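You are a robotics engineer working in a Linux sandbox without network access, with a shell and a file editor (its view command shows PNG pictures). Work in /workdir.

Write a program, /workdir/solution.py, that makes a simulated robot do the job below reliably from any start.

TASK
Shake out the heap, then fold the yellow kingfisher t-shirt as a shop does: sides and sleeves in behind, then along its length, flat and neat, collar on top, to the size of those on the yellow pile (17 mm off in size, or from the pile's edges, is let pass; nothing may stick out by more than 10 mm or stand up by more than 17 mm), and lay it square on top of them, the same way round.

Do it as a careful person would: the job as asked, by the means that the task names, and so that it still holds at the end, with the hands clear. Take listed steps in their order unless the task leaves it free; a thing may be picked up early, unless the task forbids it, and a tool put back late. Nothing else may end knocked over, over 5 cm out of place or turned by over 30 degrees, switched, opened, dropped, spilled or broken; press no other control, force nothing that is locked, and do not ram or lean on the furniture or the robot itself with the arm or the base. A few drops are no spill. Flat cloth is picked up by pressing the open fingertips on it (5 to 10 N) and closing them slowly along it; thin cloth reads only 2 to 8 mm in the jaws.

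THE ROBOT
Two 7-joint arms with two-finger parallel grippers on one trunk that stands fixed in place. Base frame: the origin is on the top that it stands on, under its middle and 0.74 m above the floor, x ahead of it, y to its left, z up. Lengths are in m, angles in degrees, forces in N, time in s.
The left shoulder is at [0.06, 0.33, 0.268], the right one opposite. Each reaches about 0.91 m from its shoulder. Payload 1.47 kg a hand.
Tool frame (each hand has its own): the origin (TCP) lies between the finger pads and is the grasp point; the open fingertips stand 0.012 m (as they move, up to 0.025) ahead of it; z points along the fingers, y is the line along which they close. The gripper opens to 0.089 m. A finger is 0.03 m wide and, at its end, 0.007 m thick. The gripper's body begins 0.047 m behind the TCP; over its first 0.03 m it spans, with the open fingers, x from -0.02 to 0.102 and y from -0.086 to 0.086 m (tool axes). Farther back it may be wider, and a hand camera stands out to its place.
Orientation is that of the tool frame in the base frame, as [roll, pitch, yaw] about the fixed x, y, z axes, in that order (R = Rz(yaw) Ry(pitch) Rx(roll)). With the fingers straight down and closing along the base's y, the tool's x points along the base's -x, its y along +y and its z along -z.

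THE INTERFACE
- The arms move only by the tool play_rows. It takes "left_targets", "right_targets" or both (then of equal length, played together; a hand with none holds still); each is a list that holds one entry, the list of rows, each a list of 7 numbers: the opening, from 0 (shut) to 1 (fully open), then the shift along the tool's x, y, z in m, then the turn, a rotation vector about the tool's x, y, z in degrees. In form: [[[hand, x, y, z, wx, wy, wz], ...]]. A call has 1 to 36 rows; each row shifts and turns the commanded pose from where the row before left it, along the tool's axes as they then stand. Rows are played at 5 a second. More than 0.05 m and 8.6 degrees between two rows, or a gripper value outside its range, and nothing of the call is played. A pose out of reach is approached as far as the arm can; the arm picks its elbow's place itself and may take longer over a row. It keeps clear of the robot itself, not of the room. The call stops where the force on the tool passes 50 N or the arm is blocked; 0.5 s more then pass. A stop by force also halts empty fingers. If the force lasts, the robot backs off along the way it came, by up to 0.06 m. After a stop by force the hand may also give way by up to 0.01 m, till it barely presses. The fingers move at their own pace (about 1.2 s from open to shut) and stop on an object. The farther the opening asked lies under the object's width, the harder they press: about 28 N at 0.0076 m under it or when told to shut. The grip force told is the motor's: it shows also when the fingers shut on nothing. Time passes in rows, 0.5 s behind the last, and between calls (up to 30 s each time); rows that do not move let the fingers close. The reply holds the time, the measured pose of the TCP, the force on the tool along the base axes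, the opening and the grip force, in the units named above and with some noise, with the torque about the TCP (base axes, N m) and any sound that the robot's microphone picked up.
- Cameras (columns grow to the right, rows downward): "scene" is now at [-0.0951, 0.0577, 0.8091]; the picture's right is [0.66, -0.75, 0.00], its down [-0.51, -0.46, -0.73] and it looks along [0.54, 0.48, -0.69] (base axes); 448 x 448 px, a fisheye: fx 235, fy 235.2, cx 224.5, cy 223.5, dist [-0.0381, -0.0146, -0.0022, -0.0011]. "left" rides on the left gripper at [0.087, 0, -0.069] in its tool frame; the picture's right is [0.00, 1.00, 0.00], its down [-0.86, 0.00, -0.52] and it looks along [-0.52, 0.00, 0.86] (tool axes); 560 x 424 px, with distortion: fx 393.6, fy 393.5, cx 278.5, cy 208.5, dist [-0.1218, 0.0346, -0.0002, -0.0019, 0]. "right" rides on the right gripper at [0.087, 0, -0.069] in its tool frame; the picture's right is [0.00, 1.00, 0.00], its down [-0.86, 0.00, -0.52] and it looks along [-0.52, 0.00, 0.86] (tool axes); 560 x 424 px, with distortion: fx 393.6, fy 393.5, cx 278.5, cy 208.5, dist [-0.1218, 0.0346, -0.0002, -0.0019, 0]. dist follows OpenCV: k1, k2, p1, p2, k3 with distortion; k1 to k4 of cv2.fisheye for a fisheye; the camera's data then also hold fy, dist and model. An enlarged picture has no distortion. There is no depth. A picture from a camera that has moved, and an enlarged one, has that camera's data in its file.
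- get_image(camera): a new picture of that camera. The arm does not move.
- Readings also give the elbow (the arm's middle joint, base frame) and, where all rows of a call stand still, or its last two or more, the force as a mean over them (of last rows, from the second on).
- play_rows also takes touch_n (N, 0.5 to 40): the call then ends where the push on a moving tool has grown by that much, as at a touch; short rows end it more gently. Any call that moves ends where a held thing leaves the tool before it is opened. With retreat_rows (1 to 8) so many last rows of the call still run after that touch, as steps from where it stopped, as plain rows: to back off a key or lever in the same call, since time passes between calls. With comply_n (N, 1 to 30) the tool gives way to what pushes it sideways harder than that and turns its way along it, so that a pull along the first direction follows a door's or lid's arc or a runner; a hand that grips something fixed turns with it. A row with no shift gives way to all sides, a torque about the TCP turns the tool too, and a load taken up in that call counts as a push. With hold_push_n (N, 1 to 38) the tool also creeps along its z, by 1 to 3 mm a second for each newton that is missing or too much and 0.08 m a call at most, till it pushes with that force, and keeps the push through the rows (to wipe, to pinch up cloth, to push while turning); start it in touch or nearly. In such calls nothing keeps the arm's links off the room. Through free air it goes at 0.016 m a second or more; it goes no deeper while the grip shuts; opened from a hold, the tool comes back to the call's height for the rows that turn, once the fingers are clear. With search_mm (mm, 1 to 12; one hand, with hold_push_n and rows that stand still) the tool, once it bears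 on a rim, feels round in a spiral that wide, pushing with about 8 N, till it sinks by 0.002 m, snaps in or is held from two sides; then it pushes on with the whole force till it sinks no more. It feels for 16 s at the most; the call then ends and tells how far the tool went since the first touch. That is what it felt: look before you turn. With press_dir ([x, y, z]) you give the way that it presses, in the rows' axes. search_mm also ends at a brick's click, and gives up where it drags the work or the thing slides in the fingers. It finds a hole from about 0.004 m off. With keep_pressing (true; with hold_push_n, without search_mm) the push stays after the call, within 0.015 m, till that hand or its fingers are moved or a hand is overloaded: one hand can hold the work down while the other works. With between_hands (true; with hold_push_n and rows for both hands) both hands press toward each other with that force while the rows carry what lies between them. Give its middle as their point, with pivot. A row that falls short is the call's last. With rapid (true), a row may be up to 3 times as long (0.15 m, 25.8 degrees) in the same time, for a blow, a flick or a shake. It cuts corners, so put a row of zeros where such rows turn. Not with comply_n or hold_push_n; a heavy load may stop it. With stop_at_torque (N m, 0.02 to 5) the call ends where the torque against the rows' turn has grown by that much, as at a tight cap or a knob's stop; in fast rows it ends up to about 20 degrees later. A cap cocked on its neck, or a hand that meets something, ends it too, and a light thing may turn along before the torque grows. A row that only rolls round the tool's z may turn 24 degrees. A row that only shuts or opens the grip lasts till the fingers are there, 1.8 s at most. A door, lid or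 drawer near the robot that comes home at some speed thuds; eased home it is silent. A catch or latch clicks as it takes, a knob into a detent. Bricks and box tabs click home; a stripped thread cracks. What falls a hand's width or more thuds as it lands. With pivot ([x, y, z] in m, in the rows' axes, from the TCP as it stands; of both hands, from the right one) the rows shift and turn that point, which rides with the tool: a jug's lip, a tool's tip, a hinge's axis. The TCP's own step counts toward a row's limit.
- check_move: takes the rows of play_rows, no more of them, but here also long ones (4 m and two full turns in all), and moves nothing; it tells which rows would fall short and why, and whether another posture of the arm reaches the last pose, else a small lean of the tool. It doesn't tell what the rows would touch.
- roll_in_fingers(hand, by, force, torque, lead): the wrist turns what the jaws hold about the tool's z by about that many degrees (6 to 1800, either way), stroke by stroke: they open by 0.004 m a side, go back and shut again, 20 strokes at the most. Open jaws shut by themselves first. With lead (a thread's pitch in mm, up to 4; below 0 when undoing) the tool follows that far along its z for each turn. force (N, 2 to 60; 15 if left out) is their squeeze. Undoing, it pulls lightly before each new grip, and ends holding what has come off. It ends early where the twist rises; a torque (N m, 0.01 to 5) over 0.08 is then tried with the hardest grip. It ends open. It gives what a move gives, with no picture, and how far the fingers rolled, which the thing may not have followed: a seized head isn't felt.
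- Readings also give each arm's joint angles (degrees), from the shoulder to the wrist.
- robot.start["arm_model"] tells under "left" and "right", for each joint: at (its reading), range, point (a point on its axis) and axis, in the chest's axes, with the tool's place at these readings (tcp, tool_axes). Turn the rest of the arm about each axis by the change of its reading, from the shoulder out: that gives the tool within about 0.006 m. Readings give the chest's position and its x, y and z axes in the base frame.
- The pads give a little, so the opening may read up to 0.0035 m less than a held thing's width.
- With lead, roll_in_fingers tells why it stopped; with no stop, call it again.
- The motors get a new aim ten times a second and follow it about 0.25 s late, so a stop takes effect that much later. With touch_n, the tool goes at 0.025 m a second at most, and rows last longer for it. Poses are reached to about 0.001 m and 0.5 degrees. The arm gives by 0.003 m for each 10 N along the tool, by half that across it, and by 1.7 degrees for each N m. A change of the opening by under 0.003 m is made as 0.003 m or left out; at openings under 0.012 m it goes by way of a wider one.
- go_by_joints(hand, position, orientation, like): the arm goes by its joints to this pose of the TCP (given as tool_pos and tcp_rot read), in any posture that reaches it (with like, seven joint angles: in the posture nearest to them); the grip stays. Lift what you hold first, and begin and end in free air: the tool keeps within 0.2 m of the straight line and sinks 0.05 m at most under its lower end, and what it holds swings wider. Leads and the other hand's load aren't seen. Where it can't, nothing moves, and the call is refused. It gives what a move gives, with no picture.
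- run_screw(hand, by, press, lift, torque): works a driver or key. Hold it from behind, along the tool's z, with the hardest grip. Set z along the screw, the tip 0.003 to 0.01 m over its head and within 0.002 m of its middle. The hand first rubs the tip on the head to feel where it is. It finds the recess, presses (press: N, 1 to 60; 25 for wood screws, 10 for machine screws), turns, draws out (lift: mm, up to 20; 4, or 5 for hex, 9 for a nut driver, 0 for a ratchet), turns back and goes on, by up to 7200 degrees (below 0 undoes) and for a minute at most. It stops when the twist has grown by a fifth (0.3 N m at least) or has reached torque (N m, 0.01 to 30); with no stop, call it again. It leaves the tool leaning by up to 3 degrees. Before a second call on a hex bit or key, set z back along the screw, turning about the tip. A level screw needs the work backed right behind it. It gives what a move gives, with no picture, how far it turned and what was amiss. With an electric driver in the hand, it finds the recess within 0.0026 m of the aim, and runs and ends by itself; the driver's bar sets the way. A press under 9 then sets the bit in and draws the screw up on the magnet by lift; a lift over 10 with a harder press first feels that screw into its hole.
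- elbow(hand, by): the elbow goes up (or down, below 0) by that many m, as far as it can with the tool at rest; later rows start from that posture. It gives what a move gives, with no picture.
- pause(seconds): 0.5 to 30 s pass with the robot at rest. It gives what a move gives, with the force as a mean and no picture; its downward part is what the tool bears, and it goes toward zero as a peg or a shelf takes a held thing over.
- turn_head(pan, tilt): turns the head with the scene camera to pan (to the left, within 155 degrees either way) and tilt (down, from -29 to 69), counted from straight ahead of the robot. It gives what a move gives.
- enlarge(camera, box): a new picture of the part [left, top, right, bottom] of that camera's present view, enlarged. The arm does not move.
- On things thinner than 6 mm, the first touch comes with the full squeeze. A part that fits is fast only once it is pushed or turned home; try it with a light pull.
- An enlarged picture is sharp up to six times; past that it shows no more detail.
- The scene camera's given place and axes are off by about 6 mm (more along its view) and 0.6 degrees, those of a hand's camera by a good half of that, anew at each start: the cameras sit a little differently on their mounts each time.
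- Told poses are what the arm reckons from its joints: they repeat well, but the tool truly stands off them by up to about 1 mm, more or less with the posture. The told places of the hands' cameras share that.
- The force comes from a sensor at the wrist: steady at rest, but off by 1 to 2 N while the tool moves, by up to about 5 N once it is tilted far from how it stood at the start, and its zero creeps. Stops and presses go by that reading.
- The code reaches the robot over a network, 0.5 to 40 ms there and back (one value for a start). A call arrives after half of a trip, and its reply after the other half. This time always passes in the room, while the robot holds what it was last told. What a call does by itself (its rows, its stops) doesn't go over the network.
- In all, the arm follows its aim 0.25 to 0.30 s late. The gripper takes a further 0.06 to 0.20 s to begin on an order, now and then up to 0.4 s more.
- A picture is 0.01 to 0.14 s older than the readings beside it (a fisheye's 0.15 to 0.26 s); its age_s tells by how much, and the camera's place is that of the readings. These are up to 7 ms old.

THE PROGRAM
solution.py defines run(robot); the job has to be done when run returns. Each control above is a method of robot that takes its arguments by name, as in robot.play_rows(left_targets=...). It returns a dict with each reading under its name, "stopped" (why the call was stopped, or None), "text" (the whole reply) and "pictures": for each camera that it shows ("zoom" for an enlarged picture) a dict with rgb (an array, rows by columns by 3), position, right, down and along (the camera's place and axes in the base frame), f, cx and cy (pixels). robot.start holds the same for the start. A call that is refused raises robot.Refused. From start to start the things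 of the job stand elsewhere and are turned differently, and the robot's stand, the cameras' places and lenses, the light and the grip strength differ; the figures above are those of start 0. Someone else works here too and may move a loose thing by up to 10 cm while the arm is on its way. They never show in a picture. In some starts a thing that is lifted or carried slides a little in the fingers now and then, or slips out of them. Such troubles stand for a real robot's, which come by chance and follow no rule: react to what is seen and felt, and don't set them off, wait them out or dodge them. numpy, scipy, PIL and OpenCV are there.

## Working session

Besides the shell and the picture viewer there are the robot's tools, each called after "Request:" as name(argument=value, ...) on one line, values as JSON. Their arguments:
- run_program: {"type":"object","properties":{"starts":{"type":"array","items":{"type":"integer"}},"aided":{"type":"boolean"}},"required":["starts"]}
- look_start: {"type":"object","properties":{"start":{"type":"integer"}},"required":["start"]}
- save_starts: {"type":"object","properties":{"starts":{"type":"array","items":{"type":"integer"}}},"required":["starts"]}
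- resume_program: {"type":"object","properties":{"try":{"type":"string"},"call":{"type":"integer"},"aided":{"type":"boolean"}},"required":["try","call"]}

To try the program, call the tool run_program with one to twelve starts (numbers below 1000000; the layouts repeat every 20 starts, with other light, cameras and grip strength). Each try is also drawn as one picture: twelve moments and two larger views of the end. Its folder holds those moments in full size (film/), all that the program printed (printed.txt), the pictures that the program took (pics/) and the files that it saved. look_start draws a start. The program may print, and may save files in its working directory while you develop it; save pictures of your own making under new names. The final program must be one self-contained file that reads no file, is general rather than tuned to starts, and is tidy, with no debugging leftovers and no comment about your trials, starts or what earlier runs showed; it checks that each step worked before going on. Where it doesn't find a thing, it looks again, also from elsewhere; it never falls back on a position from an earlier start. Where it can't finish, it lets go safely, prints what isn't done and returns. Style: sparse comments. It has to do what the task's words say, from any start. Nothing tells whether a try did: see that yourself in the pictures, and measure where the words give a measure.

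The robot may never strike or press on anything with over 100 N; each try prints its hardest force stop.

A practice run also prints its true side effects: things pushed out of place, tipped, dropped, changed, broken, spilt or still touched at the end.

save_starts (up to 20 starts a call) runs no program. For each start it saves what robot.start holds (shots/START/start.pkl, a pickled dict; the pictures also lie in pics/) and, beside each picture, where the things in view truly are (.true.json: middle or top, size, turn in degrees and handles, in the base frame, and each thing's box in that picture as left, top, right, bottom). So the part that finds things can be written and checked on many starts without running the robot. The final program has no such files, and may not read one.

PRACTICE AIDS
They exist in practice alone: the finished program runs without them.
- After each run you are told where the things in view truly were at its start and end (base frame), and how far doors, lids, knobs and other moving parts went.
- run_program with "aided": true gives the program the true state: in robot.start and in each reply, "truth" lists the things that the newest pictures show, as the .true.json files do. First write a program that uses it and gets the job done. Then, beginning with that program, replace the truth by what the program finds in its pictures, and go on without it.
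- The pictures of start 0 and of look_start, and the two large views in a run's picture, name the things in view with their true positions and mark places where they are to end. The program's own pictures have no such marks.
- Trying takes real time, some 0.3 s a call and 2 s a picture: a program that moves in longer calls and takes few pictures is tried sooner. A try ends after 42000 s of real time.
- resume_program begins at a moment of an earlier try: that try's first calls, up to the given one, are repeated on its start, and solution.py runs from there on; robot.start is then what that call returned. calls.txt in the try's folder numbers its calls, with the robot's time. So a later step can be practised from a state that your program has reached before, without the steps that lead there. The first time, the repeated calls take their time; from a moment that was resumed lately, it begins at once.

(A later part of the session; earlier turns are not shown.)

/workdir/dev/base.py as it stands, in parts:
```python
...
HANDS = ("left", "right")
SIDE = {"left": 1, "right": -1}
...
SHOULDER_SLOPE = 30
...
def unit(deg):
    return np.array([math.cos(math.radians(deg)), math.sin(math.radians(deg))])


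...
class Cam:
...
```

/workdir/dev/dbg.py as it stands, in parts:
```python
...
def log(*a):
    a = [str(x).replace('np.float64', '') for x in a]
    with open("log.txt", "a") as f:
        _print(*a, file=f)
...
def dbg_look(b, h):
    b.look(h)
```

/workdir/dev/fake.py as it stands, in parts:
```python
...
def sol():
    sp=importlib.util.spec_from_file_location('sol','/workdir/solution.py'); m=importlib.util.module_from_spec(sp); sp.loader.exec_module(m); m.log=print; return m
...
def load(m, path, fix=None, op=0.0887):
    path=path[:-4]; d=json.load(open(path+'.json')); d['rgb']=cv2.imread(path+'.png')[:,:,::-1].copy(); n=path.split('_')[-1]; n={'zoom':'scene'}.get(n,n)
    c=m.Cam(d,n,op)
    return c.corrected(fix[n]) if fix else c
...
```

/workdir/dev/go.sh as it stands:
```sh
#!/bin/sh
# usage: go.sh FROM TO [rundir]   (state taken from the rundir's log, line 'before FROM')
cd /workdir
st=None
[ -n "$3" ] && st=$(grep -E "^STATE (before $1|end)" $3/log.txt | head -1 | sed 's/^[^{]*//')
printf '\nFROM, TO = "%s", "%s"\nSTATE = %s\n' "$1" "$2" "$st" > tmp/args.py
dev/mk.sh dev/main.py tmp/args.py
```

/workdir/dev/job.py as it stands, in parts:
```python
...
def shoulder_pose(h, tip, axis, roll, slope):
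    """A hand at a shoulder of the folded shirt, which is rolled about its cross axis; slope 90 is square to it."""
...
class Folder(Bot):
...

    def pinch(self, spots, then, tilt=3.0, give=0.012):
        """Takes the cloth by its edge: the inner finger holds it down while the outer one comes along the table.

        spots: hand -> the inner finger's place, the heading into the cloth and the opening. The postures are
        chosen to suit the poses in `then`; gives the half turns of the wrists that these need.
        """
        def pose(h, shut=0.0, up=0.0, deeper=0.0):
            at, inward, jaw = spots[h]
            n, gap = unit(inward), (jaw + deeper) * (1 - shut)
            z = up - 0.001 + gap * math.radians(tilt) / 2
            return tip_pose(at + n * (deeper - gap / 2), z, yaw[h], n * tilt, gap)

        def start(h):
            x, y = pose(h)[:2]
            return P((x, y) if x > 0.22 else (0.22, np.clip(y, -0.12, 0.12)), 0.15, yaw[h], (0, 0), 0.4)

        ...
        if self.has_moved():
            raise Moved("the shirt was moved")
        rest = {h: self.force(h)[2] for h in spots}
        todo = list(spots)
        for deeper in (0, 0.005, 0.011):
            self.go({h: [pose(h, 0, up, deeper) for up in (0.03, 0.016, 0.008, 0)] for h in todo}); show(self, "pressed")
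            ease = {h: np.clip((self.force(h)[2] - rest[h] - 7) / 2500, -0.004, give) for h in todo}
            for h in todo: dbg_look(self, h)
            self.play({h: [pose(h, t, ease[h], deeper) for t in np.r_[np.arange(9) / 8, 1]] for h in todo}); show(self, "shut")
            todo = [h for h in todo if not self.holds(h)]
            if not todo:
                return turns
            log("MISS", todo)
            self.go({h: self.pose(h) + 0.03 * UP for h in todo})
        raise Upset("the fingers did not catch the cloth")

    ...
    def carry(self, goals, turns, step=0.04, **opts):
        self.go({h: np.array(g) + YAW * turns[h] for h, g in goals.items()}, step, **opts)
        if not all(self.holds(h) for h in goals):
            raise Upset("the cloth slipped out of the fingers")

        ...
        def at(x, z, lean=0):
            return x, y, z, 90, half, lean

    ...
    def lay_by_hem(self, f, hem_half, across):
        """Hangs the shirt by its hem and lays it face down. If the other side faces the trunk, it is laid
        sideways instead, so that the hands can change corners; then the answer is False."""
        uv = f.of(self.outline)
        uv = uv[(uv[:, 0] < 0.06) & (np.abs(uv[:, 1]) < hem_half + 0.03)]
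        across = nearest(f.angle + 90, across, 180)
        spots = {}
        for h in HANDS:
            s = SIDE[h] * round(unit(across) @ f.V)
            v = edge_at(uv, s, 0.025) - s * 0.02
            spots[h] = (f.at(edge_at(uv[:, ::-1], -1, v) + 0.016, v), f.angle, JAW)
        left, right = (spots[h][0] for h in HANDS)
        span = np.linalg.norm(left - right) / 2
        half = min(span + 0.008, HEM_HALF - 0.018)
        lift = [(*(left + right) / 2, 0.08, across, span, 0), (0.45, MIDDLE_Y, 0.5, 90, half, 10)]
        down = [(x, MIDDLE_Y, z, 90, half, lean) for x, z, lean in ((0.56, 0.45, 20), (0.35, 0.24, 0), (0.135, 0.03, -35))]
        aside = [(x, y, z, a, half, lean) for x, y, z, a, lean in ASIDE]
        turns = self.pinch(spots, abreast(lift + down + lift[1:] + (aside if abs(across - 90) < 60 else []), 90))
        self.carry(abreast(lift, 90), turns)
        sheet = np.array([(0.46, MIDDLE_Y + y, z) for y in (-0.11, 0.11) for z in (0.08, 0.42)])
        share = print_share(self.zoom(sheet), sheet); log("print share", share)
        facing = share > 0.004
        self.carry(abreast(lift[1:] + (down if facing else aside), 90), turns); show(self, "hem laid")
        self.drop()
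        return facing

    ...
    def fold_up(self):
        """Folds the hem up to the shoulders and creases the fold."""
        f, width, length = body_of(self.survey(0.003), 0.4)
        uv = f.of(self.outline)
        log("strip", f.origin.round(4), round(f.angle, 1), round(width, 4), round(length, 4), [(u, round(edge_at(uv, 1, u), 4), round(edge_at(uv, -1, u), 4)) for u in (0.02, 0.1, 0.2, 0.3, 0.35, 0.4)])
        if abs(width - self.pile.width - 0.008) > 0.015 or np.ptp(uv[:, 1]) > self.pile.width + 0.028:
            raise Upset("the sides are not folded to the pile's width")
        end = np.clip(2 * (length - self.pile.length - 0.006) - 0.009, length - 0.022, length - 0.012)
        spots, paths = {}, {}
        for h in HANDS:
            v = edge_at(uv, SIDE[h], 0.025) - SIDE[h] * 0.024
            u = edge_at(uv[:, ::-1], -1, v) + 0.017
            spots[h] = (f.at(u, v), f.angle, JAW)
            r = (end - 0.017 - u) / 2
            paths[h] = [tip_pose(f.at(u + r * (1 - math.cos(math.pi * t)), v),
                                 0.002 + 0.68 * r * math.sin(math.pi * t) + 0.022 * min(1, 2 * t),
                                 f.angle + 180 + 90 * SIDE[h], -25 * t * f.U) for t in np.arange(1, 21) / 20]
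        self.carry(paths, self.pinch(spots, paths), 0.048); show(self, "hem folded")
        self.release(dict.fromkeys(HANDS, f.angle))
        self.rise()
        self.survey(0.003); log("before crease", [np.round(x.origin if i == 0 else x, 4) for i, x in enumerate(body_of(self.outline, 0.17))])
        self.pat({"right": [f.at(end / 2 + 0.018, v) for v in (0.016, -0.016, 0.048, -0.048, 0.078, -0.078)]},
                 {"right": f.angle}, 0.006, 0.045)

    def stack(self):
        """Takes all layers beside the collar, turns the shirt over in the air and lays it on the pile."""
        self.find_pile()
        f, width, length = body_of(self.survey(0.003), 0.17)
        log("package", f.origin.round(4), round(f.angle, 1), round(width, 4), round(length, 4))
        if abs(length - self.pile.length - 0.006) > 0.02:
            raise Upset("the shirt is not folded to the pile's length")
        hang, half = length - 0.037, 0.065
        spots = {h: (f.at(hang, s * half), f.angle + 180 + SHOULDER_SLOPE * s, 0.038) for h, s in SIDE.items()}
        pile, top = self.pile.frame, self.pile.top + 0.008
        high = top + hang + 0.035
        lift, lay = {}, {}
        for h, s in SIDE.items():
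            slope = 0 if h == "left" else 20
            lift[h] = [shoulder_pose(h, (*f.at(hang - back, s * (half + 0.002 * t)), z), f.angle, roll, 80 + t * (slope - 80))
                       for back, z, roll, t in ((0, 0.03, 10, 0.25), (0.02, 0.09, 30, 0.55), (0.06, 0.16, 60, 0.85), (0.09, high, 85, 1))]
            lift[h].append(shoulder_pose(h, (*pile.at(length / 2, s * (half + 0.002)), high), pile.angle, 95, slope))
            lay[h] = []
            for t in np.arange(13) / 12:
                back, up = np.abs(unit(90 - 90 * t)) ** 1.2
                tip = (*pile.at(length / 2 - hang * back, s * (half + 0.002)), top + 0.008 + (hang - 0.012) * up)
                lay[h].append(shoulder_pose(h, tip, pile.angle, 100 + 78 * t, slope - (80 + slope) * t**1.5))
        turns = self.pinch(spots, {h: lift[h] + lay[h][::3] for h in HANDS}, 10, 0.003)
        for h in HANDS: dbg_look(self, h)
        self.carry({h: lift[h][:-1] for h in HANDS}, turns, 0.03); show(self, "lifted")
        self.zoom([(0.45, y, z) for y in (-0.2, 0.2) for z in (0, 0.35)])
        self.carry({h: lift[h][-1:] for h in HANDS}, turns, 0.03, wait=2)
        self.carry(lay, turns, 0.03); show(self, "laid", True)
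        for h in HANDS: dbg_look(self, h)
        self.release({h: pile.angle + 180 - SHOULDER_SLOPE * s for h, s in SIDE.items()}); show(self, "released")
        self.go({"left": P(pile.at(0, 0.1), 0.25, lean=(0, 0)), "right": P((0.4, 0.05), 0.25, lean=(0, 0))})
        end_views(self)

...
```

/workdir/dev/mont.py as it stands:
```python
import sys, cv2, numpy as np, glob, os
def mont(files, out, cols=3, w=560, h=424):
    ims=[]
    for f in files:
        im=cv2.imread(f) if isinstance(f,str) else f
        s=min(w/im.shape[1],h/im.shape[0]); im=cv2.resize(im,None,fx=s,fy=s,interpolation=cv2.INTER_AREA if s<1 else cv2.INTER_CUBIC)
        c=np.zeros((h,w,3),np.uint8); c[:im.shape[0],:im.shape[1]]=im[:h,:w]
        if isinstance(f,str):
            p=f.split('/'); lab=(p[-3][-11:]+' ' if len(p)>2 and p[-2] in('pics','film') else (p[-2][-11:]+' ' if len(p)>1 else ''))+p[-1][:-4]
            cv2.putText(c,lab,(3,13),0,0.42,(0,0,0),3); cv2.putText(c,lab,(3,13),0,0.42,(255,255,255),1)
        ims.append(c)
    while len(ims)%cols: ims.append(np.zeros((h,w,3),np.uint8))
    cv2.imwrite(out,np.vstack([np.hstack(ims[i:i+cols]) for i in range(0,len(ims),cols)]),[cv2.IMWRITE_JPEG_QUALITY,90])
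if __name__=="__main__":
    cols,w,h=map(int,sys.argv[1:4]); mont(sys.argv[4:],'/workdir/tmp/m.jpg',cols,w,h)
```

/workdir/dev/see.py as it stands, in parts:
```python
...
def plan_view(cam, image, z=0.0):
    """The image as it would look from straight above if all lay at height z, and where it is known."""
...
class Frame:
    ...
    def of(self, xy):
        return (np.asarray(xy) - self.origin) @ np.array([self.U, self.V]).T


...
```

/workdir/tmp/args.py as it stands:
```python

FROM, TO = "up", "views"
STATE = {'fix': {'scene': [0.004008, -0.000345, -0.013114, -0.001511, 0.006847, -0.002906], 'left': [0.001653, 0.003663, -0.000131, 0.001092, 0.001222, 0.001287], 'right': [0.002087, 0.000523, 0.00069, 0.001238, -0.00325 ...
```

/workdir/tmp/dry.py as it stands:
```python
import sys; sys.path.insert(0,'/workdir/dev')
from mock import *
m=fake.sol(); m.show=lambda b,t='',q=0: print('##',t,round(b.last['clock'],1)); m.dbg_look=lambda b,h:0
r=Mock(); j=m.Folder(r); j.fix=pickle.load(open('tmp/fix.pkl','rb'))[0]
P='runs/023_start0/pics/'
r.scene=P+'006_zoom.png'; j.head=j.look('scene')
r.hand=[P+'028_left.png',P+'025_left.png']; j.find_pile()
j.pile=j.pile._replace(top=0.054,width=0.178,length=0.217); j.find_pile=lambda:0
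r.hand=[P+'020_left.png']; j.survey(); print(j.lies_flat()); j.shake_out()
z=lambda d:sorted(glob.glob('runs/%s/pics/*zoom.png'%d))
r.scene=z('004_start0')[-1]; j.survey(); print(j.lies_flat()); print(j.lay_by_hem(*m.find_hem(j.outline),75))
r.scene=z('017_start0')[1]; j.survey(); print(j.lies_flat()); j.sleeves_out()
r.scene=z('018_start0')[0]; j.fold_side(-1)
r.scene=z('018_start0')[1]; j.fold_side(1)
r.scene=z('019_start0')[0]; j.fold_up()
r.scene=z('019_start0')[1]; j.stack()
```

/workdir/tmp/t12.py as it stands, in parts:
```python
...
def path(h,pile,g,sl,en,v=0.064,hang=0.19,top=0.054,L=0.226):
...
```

View /workdir/tmp/m.jpg

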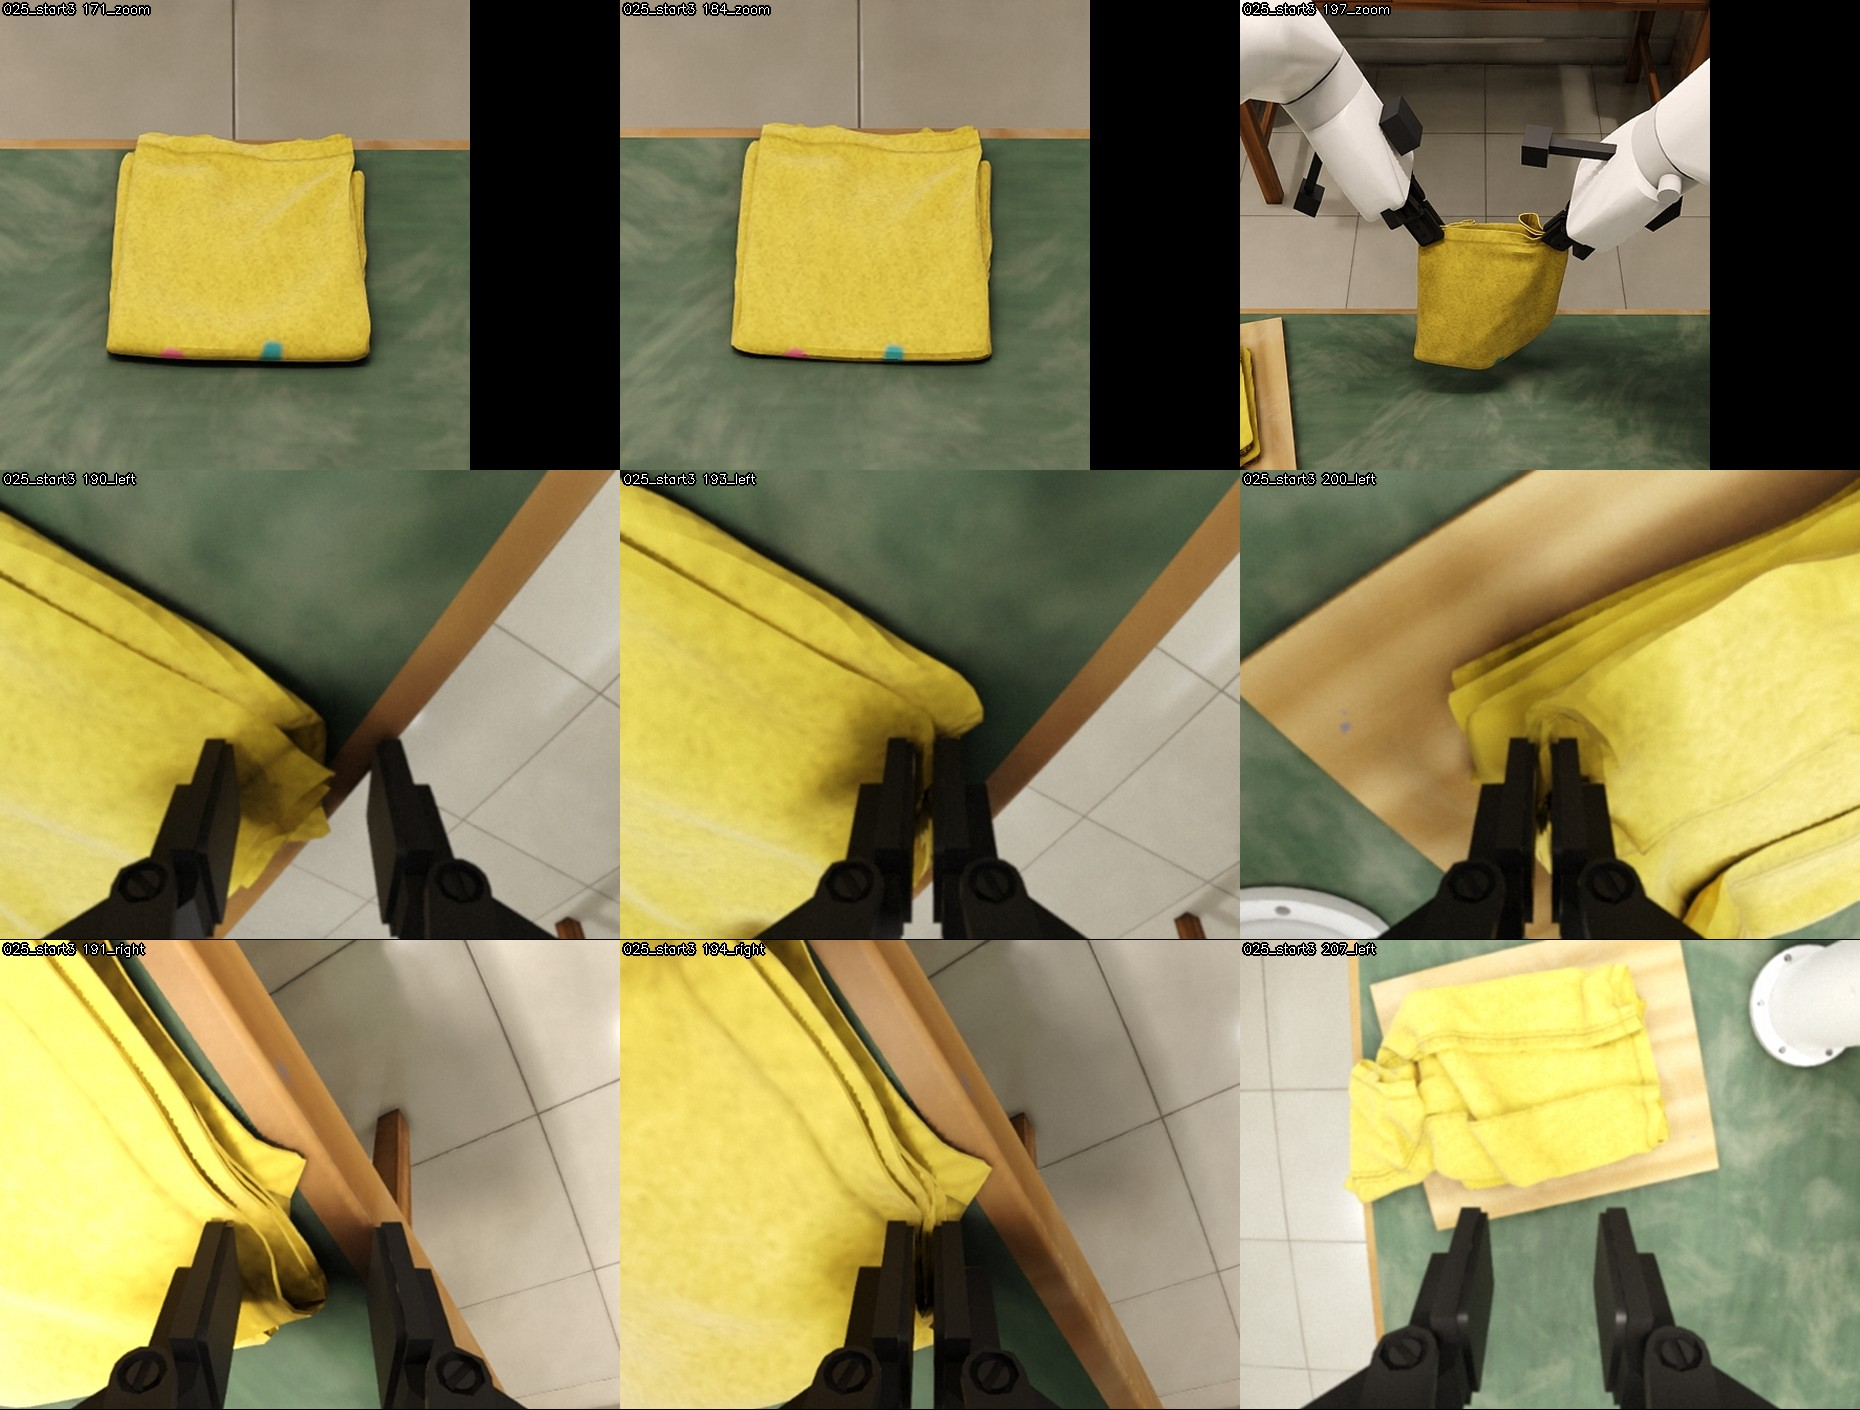

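```bash
cd /workdir && for f in runs/02[2345]*/log.txt; do echo $f; awk '/^## /{tag=$2" "$3} /^    [lr] /{ for(i=1;i<=NF;i++) if($i=="op" && $(i+1)<0.012) printf "%s %s op %s F %s | ", tag,$1,$(i+1),$(i+2); if($1=="r") printf "\n"}' $f | grep -v "^$"; done | cut -c1-150
```

```text
runs/022_start0/log.txt
shut t=216.9 l op 0.0065 F 10.2 | shut t=216.9 r op 0.0037 F 27.9 | 
lifted t=220.1 l op 0.0048 F 28.1 | lifted t=220.1 r op 0.0037 F 28.2 | 
hang t=223.8 l op 0.0048 F 27.7 | hang t=223.8 r op 0.0037 F 28.5 | 
laid t=228.2 l op 0.0048 F 27.7 | laid t=228.2 r op 0.0031 F 27.2 | 
runs/023_start0/log.txt
runs/023_start1/log.txt
runs/023_start10/log.txt
runs/023_start14/log.txt
runs/023_start18/log.txt
runs/023_start3/log.txt
runs/023_start5/log.txt
runs/023_start7/log.txt
runs/024_start0/log.txt
shut t=51.8 l op 0.0024 F 7.4 | shut t=51.8 r op 0.0027 F 4.5 | 
stretched t=61.5 l op 0.0031 F 9.2 | stretched t=61.5 r op 0.0037 F 6.9 | 
runs/024_start1/log.txt
shut t=50.7 l op 0.0028 F 6.7 | shut t=50.7 r op 0.002 F 27.4 | 
stretched t=59.6 l op 0.0028 F 6.7 | stretched t=59.6 r op 0.002 F 28.0 | 
shut t=86.3 l op 0.0032 F 6.2 | shut t=86.3 r op 0.0032 F 8.4 | 
hem laid l op 0.0032 F 5.7 | hem laid r op 0.0032 F 7.3 | 
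shut t=114.9 l op 0.0024 F 6.0 | shut t=114.9 r op 0.0024 F 10.3 | 
hem laid l op 0.0024 F 4.5 | hem laid r op 0.0024 F 10.2 | 
shut t=141.1 r op 0.0024 F 7.4 | 
shut t=178.4 l op 0.0032 F 10.5 | shut t=178.4 r op 0.0032 F 10.4 | 
folded t=181.3 l op 0.0032 F 11.4 | folded t=181.3 r op 0.0028 F 9.5 | 
shut t=214.8 l op 0.0028 F 6.2 | shut t=214.8 r op 0.0028 F 6.8 | 
folded t=217.7 l op 0.0028 F 5.7 | folded t=217.7 r op 0.0028 F 6.2 | 
shut t=253.1 l op 0.0028 F 27.6 | shut t=253.1 r op 0.0024 F 9.4 | 
hem folded l op 0.0024 F 28.1 | hem folded r op 0.0024 F 9.6 | 
shut t=286.9 l op 0.004 F 25.3 | shut t=286.9 r op 0.0052 F 6.4 | 
lifted t=290.1 l op 0.0036 F 27.9 | lifted t=290.1 r op 0.0044 F 4.1 | 
laid t=297.8 l op 0.0036 F 28.1 | laid t=297.8 r op 0.0048 F 5.3 | 
runs/024_start3/log.txt
shut t=52.1 l op 0.002 F 11.0 | shut t=52.1 r op 0.0024 F 11.7 | 
stretched t=61.3 l op 0.002 F 11.4 | stretched t=61.3 r op 0.0027 F 12.2 | 
shut t=83.1 l op 0.0027 F 9.9 | shut t=83.1 r op 0.0027 F 9.9 | 
hem laid l op 0.002 F 7.4 | hem laid r op 0.0027 F 10.0 | 
shut t=111.5 l op 0.0027 F 2.5 | shut t=111.5 r op 0.0024 F 3.3 | 
shut t=151.1 l op 0.0027 F 12.2 | shut t=151.1 r op 0.0031 F 25.5 | 
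folded t=154.2 l op 0.0027 F 11.4 | folded t=154.2 r op 0.0031 F 26.0 | 
shut t=188.0 l op 0.0024 F 9.2 | shut t=188.0 r op 0.0031 F 4.7 | 
folded t=191.7 l op 0.002 F 8.8 | folded t=191.7 r op 0.0027 F 4.0 | 
shut t=227.5 l op 0.0031 F 25.6 | shut t=227.5 r op 0.0037 F 16.4 | 
hem folded l op 0.0031 F 26.1 | hem folded r op 0.0037 F 16.0 | 
shut t=261.8 l op 0.0061 F 16.5 | shut t=261.8 r op 0.0051 F 5.5 | 
lifted t=264.8 l op 0.0048 F 26.0 | lifted t=264.8 r op 0.0041 F 3.0 | 
laid t=272.4 l op 0.0048 F 25.9 | laid t=272.4 r op 0.0024 F 26.0 | 
runs/025_start3/log.txt
shut t=226.5 l op 0.0031 F 25.5 | shut t=226.5 r op 0.0037 F 17.3 | 
hem folded l op 0.0031 F 26.0 | hem folded r op 0.0037 F 17.6 | 
shut t=276.6 l op 0.0048 F 16.2 | shut t=276.6 r op 0.0051 F 4.3 | 
lifted t=279.8 l op 0.0041 F 26.5 | lifted t=279.8 r op 0.0044 F 2.7 | 
laid t=287.5 l op 0.0041 F 25.9 | laid t=287.5 r op 0.0031 F 25.5 | 
```

```bash
cd /workdir && ls shots shots/0 shots/0/pics; python3 - <<'EOF'
import sys; sys.path.insert(0,'dev')
import fake, numpy as np, cv2, pickle
m=fake.sol()
ims=[]
for i in range(20):
    st=pickle.load(open(f'shots/{i}/start.pkl','rb'))
    c=m.Cam(st['pictures']['scene'],'scene')
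    rgb,k=m.plan_view(c,c.rgb,0)
    im=np.ascontiguousarray(rgb[::-1,::-1,::-1]).astype(np.uint8)
    cv2.line(im,(0,700-547),(1200,700-547),(0,0,255),1)
    cv2.putText(im,str(i),(10,60),0,2,(255,255,255),3)
    ims.append(cv2.resize(im[50:650],(480,240),interpolation=cv2.INTER_AREA))
cv2.imwrite('tmp/m.jpg',np.vstack([np.hstack(ims[i:i+4]) for i in range(0,20,4)]))
EOF
```

```text
shots:
0
1
10
11
12
13
14
15
16
17
18
19
2
3
4
5
6
7
8
9

shots/0:
pics
start.pkl

shots/0/pics:
000_left.json
000_left.png
000_left.true.json
000_right.json
000_right.png
000_right.true.json
000_scene.json
000_scene.png
000_scene.true.json
```

View /workdir/tmp/m.jpg

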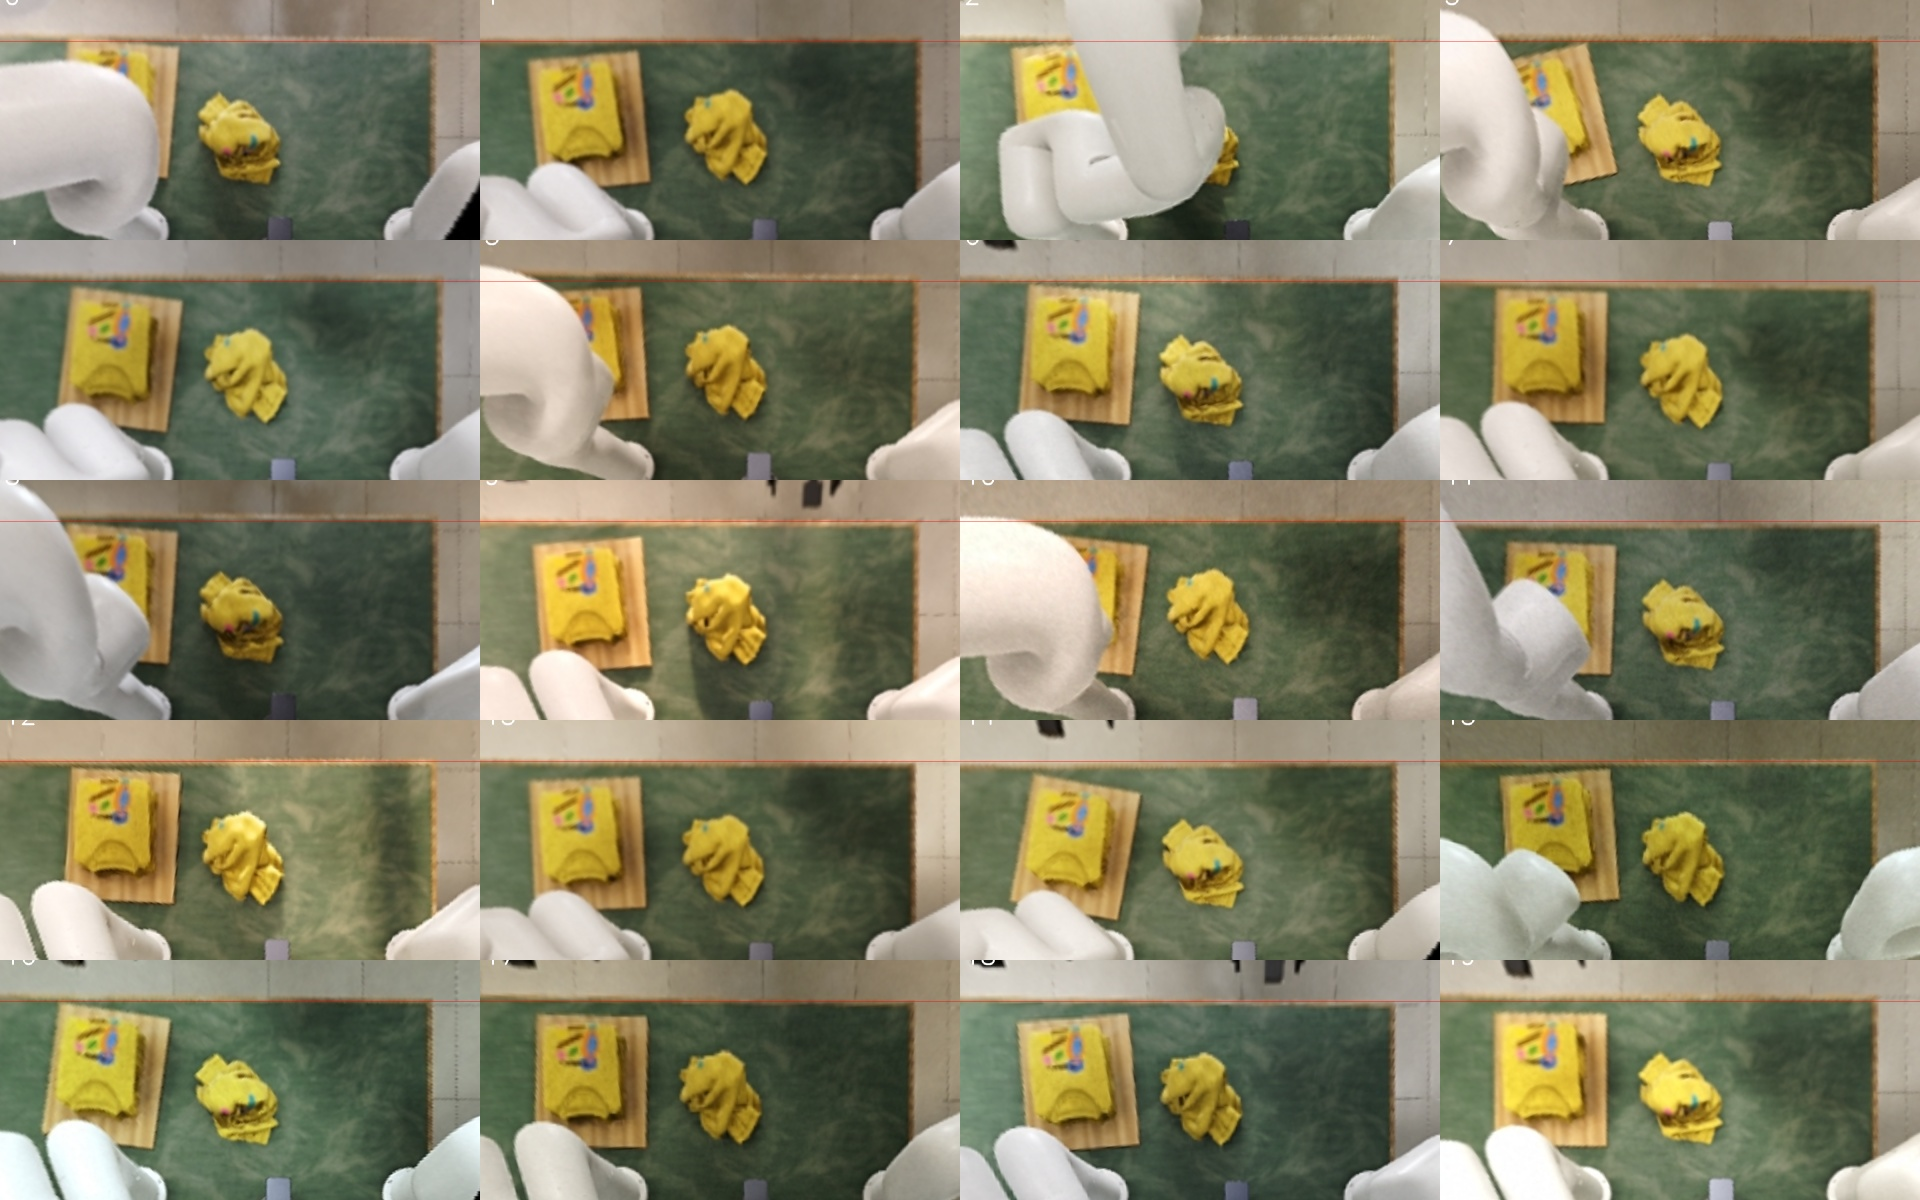

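```bash
cd /workdir
cat > dev/edit.py <<'EOF'
class Ed:
    def __init__(s,p): s.p='/workdir/dev/'+p; s.s=open(s.p).read()
    def rep(s,a,b):
        assert s.s.count(a)==1,(a,s.s.count(a)); s.s=s.s.replace(a,b); return s
    def all(s,a,b):
        assert a in s.s,a; s.s=s.s.replace(a,b); return s
    def cut(s,a,b,new):
        i=s.s.index(a); j=s.s.index(b,i) if b else len(s.s); s.s=s.s[:i]+new+s.s[j:]; return s
    def __enter__(s): return s
    def __exit__(s,t,*a):
        if t is None: open(s.p,'w').write(s.s)
EOF
python3 - <<'EOF'
import sys; sys.path.insert(0,'dev')
from edit import Ed
with Ed('job.py') as e:
    e.rep('def pinch(self, spots, then, tilt=3.0, give=0.012):','def pinch(self, spots, then, tilts=(3, 3), give=0.012):')
    e.rep('''            n, gap = unit(inward), (jaw + deeper) * (1 - shut)
            z = up - 0.001 + gap * math.radians(tilt) / 2''','''            n, gap, tilt = unit(inward), (jaw + deeper) * (1 - shut), np.interp(shut, (0, 0.75), tilts)
            z = up - 0.0014 + (gap / 2 + 0.007) * math.radians(tilt)''')
    e.rep('for t in np.r_[np.arange(9) / 8, 1]]','for t in np.r_[np.arange(7) / 8, 1, 1]]')
    e.rep('np.clip(2 * (length - self.pile.length - 0.006) - 0.009, length - 0.022, length - 0.012)','np.clip(2 * (length - self.pile.length - 0.006) - 0.018, length - 0.029, length - 0.023)')
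    e.cut('        hang, half = length - 0.037','        for h in HANDS: dbg_look(self, h)\n        self.carry({h: lift','''        uv = f.of(self.outline)
        tips = {h: max(uv[np.abs(s * uv[:, 1] - 0.05) < 0.02], key=lambda p: p[0]) for h, s in SIDE.items()}
        hang, middle = sum(tips.values()) / 2 - (0.043, 0)
        log("tips", tips, hang, middle)
        offset = {h: middle + s * 0.063 for h, s in SIDE.items()}
        spots = {h: (f.at(hang, offset[h]), f.angle + 180 + SHOULDER_SLOPE * s, 0.042) for h, s in SIDE.items()}
        pile, top = self.pile.frame, self.pile.top + 0.008
        high = top + hang + 0.035
        lift, lay = {}, {}
        for h, s in SIDE.items():
            slope, v = 0 if h == "left" else 20, offset[h] + s * 0.002
            lift[h] = [shoulder_pose(h, (*f.at(hang - back, v), z), f.angle, roll, 74 + t * (slope - 74))
                       for back, z, roll, t in ((0, 0.03, 10, 0.25), (0.02, 0.09, 30, 0.55), (0.06, 0.16, 60, 0.85), (0.09, high, 85, 1))]
            lift[h].append(shoulder_pose(h, (*pile.at(length / 2, v), high), pile.angle, 95, slope))
            lay[h] = []
            for t in np.arange(13) / 12:
                back, up = np.abs(unit(90 - 90 * t)) ** 1.2
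                tip = (*pile.at(length / 2 - hang * back, v), top + 0.008 + (hang - 0.012) * up)
                lay[h].append(shoulder_pose(h, tip, pile.angle, 100 + 78 * t, slope - (80 + slope) * t**1.5))
        turns = self.pinch(spots, {h: lift[h] + lay[h][::3] for h in HANDS}, (8, 16), 0.003)
''')
EOF
dev/go.sh up views runs/024_start3 && python3 tmp/dry.py 2>&1 | tail -9
```

```text
stage room 0.013 {'left': ([30.0, 21.0, 0.0, 102.0, -0.0, 56.0, 147.0], np.float64(180.0)), 'right': ([26.0, 16.0, 0.0, 109.0, -0.0, 54.0, -31.0], np.float64(0.0))}
## pressed 136.3
## shut 138.6
## lifted 141.5
## laid 148.5
## released 150.4
stage room 0.095 {'left': ([-34.0, -20.0, 0.0, 113.0, 17.0, 98.0, -124.0], np.float64(0.0))}
stage room 0.045 {'left': ([78.0, 49.0, -25.0, 100.0, -27.0, 107.0, 148.0], np.float64(0.0))}
## end 152.3
```

Request:
resume_program(try="runs/024_start3", call=121, aided=true)

```text
start 3: the program ran to its end; ended at 333 s after 65 calls; force stops 0; side effects: none; picture: runs/026_start3/film.png
truly, at the start (base frame, m): yellow kingfisher t-shirt middle [0.281, 0.093, 0.032], its own corners (two of the hem, then the upper outer ends) [[0.285, 0.014, 0.001], [0.276, 0.086, 0.001], [0.379, 0.142, 0.001], [0.204, 0.038, 0.001]], the middle of its top edge [0.303, 0.177, 0.005], 21% lying open; folded yellow t-shirt middle [0.34, 0.417, 0.043], turned 104.0 degrees; folded yellow t-shirt middle [0.33, 0.405, 0.022], turned 102.0 degrees; shirt ware board middle [0.336, 0.411, 0.006], turned 103.0 degrees
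truly, at the end (base frame, m): yellow kingfisher t-shirt middle [0.362, 0.42, 0.064], its own corners (two of the hem, then the upper outer ends) [[0.262, 0.367, 0.063], [0.243, 0.421, 0.074], [0.361, 0.382, 0.063], [0.377, 0.436, 0.073]], the middle of its top edge [0.264, 0.403, 0.059], 29% lying open; folded yellow t-shirt middle [0.34, 0.417, 0.043], turned 104.0 degrees; folded yellow t-shirt middle [0.33, 0.405, 0.022], turned 102.0 degrees; shirt ware board middle [0.336, 0.411, 0.006], turned 103.0 degrees
```

```bash
cd /workdir && grep -v "^STATE" runs/026_start3/log.txt | cut -c1-260 | tail -n +16; P=runs/026_start3/pics; python3 dev/mont.py 4 480 400 $(ls $P/*.png | tail -14 | grep -v 188_zoom)
```

```text
    l [0.5229, 0.0483, 0.0471] [268.0, -25.0, 1.0] F [0.1, 0.0, 0.2] op 0.0031 25.9 elb 0.285 
    r [0.5177, -0.0883, 0.0453] [88.0, -25.0, 1.0] F [0.1, 0.1, -0.1] op 0.0041 3.3 elb 0.276 
    T [[0.516, -0.05, 0.027], [0.528, 0.008, 0.021], [0.445, -0.053, 0.014], [0.423, 0.0, 0.005]] neck [0.533, -0.015, 0.002] open 0.28 top 0.036
## survey t=241.8 real=131 
    l [0.4002, 0.4704, 0.3] [180.0, 0.0, 0.0] F [0.4, 0.1, 0.2] op 0.0303 0.1 elb 0.0038 
    r [0.4006, -0.4702, 0.2999] [180.0, 0.0, -0.0] F [-0.2, 0.1, 0.8] op 0.0299 0.0 elb 0.005 
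    T [[0.522, -0.051, 0.006], [0.531, 0.009, 0.004], [0.445, -0.053, 0.015], [0.423, 0.0, 0.005]] neck [0.533, -0.015, 0.002] open 0.29 top 0.037
before crease [array([ 0.3305, -0.0141]), (0.1999), (0.2181)]
stage room 0.051 {'right': ([51.0, -1.0, 0.0, 132.0, 0.0, 49.0, 53.0], (0.0))}
## patted t=254.0 real=184 
    l [0.4004, 0.4701, 0.3] [180.0, 0.0, 0.0] F [-0.1, 0.2, 0.2] op 0.0303 0.1 elb 0.0049 
    r [0.3321, -0.0908, 0.1563] [178.0, 0.0, 0.0] F [0.2, 0.2, 0.2] op 0.0139 0.0 elb 0.04 
    T [[0.519, -0.053, 0.006], [0.529, 0.007, 0.004], [0.443, -0.053, 0.015], [0.423, 0.0, 0.005]] neck [0.533, -0.015, 0.002] open 0.29 top 0.033
stage room 0.084 {'left': ([-40.0, -21.0, 0.0, 114.0, 15.0, 100.0, -129.0], (0.0))}
stage room 0.072 {'left': ([-22.0, -33.0, 0.0, 124.0, 19.0, 97.0, -111.0], (0.0))}
height 0.048 0.8842647623584076
pile [0.3397 0.4165] 14.1 [0.2204 0.1798 0.048 ]
## survey t=263.8 real=193 
    l [0.4002, 0.47, 0.3003] [180.0, 0.0, 0.0] F [-0.2, -0.1, 0.9] op 0.0303 0.1 elb 0.0041 
    r [0.4006, -0.4698, 0.2999] [180.0, -0.0, 0.0] F [-0.2, 0.1, 0.3] op 0.0139 0.0 elb 0.006 
    T [[0.519, -0.053, 0.006], [0.529, 0.007, 0.004], [0.443, -0.053, 0.015], [0.423, 0.0, 0.005]] neck [0.533, -0.015, 0.002] open 0.29 top 0.033
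package [ 0.3217 -0.0123] -2.2 0.1985 0.2274
tips {'left': array([0.22537034, 0.05584689]), 'right': array([ 0.22737922, -0.05015294])} 0.18337478101003907 0.0028469781536927877
stage room 0.002 {'left': ([8.0, 20.0, 25.0, 107.0, -10.0, 56.0, 155.0], (180.0)), 'right': ([-36.0, 39.0, 75.0, 110.0, -42.0, 66.0, -2.0], (0.0))}
## pressed t=273.9 real=208 
    l [0.5294, 0.0574, 0.0286] [298.0, -7.0, -4.0] F [0.2, 0.5, 2.1] op 0.0425 0.1 elb 0.262 
    r [0.523, -0.092, 0.0282] [238.0, -7.0, 4.0] F [-0.1, -0.4, 2.5] op 0.0425 0.2 elb 0.297 
    T [[0.519, -0.053, 0.005], [0.529, 0.007, 0.003], [0.443, -0.053, 0.015], [0.424, 0.0, 0.005]] neck [0.533, -0.015, 0.002] open 0.29 top 0.032
## shut t=276.3 real=248 
    l [0.5177, 0.0491, 0.0289] [298.0, -14.0, -7.0] F [2.4, 1.0, 9.4] op 0.0054 18.6 elb 0.2721 
    r [0.5118, -0.0827, 0.0283] [238.0, -14.0, 9.0] F [1.9, -1.4, 10.2] op 0.0044 25.4 elb 0.3051 
    T [[0.521, -0.05, 0.005], [0.53, 0.006, 0.004], [0.447, -0.052, 0.015], [0.428, 0.001, 0.005]] neck [0.535, -0.015, 0.005] open 0.27 top 0.032
## lifted t=279.6 real=296 
    l [0.4197, 0.0632, 0.2958] [269.0, -5.0, -30.0] F [0.1, 0.1, -0.2] op 0.0051 17.2 elb 0.0289 
    r [0.4061, -0.0896, 0.296] [261.0, 17.0, 28.0] F [0.1, 0.5, -1.8] op 0.0041 25.5 elb 0.111 
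    T [[0.418, -0.048, 0.287], [0.428, 0.01, 0.29], [0.413, -0.054, 0.197], [0.428, 0.0, 0.167]] neck [0.433, -0.011, 0.286] open 0.06 top 0.303
## laid t=287.1 real=407 
    l [0.2516, 0.4658, 0.0899] [254.0, 8.0, -3.0] F [-0.7, -0.9, 2.6] op 0.0051 17.5 elb -0.0301 [-49.6, -40.7, 12.8, 176.1, 23.5, 42.3, 17.5]
    r [0.2852, 0.3368, 0.0894] [314.0, 5.0, 7.0] F [-0.4, 1.0, 0.9] op 0.0041 26.0 elb 0.225 [44.9, 60.4, 49.0, 66.2, -49.9, 64.9, -40.2]
    T [[0.269, 0.367, 0.066], [0.255, 0.423, 0.076], [0.36, 0.382, 0.062], [0.377, 0.436, 0.074]] neck [0.262, 0.407, 0.066] open 0.26 top 0.091
## released t=289.2 real=433 
    l [0.218, 0.476, 0.1697] [254.0, 8.0, -3.0] F [0.3, 0.2, 0.3] op 0.0309 0.0 elb -0.055 
    r [0.2602, 0.3112, 0.1676] [314.0, 5.0, 7.0] F [0.2, -0.4, -0.2] op 0.0299 0.1 elb 0.2199 
    T [[0.263, 0.366, 0.063], [0.242, 0.422, 0.074], [0.361, 0.382, 0.063], [0.378, 0.436, 0.074]] neck [0.262, 0.407, 0.06] open 0.28 top 0.089
stage room 0.084 {'left': ([-40.0, -21.0, 0.0, 114.0, 15.0, 100.0, -129.0], (0.0))}
stage room 0.039 {'left': ([80.0, 44.0, -25.0, 109.0, -26.0, 104.0, 152.0], (0.0))}
## end t=304.4 real=447 
    l [0.3401, 0.166, 0.11] [270.0, -0.0, 85.0] F [0.0, -0.2, 0.0] op 0.0309 0.1 elb 0.124 
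    r [0.3995, -0.47, 0.2999] [180.0, 0.0, 0.0] F [0.0, 0.2, 0.3] op 0.0299 0.1 elb 0.004 
    T [[0.263, 0.366, 0.063], [0.242, 0.422, 0.074], [0.361, 0.382, 0.063], [0.378, 0.436, 0.074]] neck [0.262, 0.407, 0.06] open 0.28 top 0.089
REPORT pile [0.34, 0.417, 0.043] 104.0 corners [[113.0, -100.0], [108.0, 97.0], [-94.0, 82.0], [-87.0, -89.0]] neck [-78.   9.] own [[-87.0, -31.0], [-94.0, 29.0], [12.0, -39.0], [41.0, 9.0]] top 0.089 centre [21. -2.] 0.065
stage room 0.065 {'left': ([-19.0, -14.0, 0.0, 135.0, -0.0, 59.0, -5.0], (0.0))}
## patted t=319.6 real=511 
    l [0.4539, 0.3653, 0.2128] [194.0, 0.0, 0.0] F [0.3, 0.4, 0.3] op 0.0136 0.1 elb 0.043 
    r [0.3997, -0.4697, 0.2999] [180.0, 0.0, 0.0] F [-0.1, 0.2, 0.4] op 0.0299 0.0 elb 0.004 
    T [[0.262, 0.367, 0.063], [0.243, 0.421, 0.074], [0.361, 0.382, 0.063], [0.377, 0.436, 0.073]] neck [0.264, 0.403, 0.059] open 0.29 top 0.089
stage room 0.084 {'left': ([-40.0, -21.0, 0.0, 114.0, 15.0, 100.0, -129.0], (0.0))}
stage room 0.039 {'left': ([80.0, 44.0, -25.0, 109.0, -26.0, 104.0, 152.0], (0.0))}
## end t=329.2 real=519 
    l [0.3394, 0.1666, 0.1095] [270.0, -0.0, 85.0] F [0.1, 0.0, 0.6] op 0.0136 0.1 elb 0.125 
    r [0.3996, -0.4697, 0.2999] [180.0, 0.0, 0.0] F [0.1, 0.0, 0.2] op 0.0299 0.1 elb 0.004 
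    T [[0.262, 0.367, 0.063], [0.243, 0.421, 0.074], [0.361, 0.382, 0.063], [0.377, 0.436, 0.073]] neck [0.264, 0.403, 0.059] open 0.29 top 0.089
REPORT pile [0.34, 0.417, 0.043] 104.0 corners [[116.0, -99.0], [112.0, 96.0], [-94.0, 82.0], [-88.0, -88.0]] neck [-77.   5.] own [[-88.0, -30.0], [-93.0, 27.0], [12.0, -39.0], [40.0, 9.0]] top 0.089 centre [22. -2.] 0.064
```

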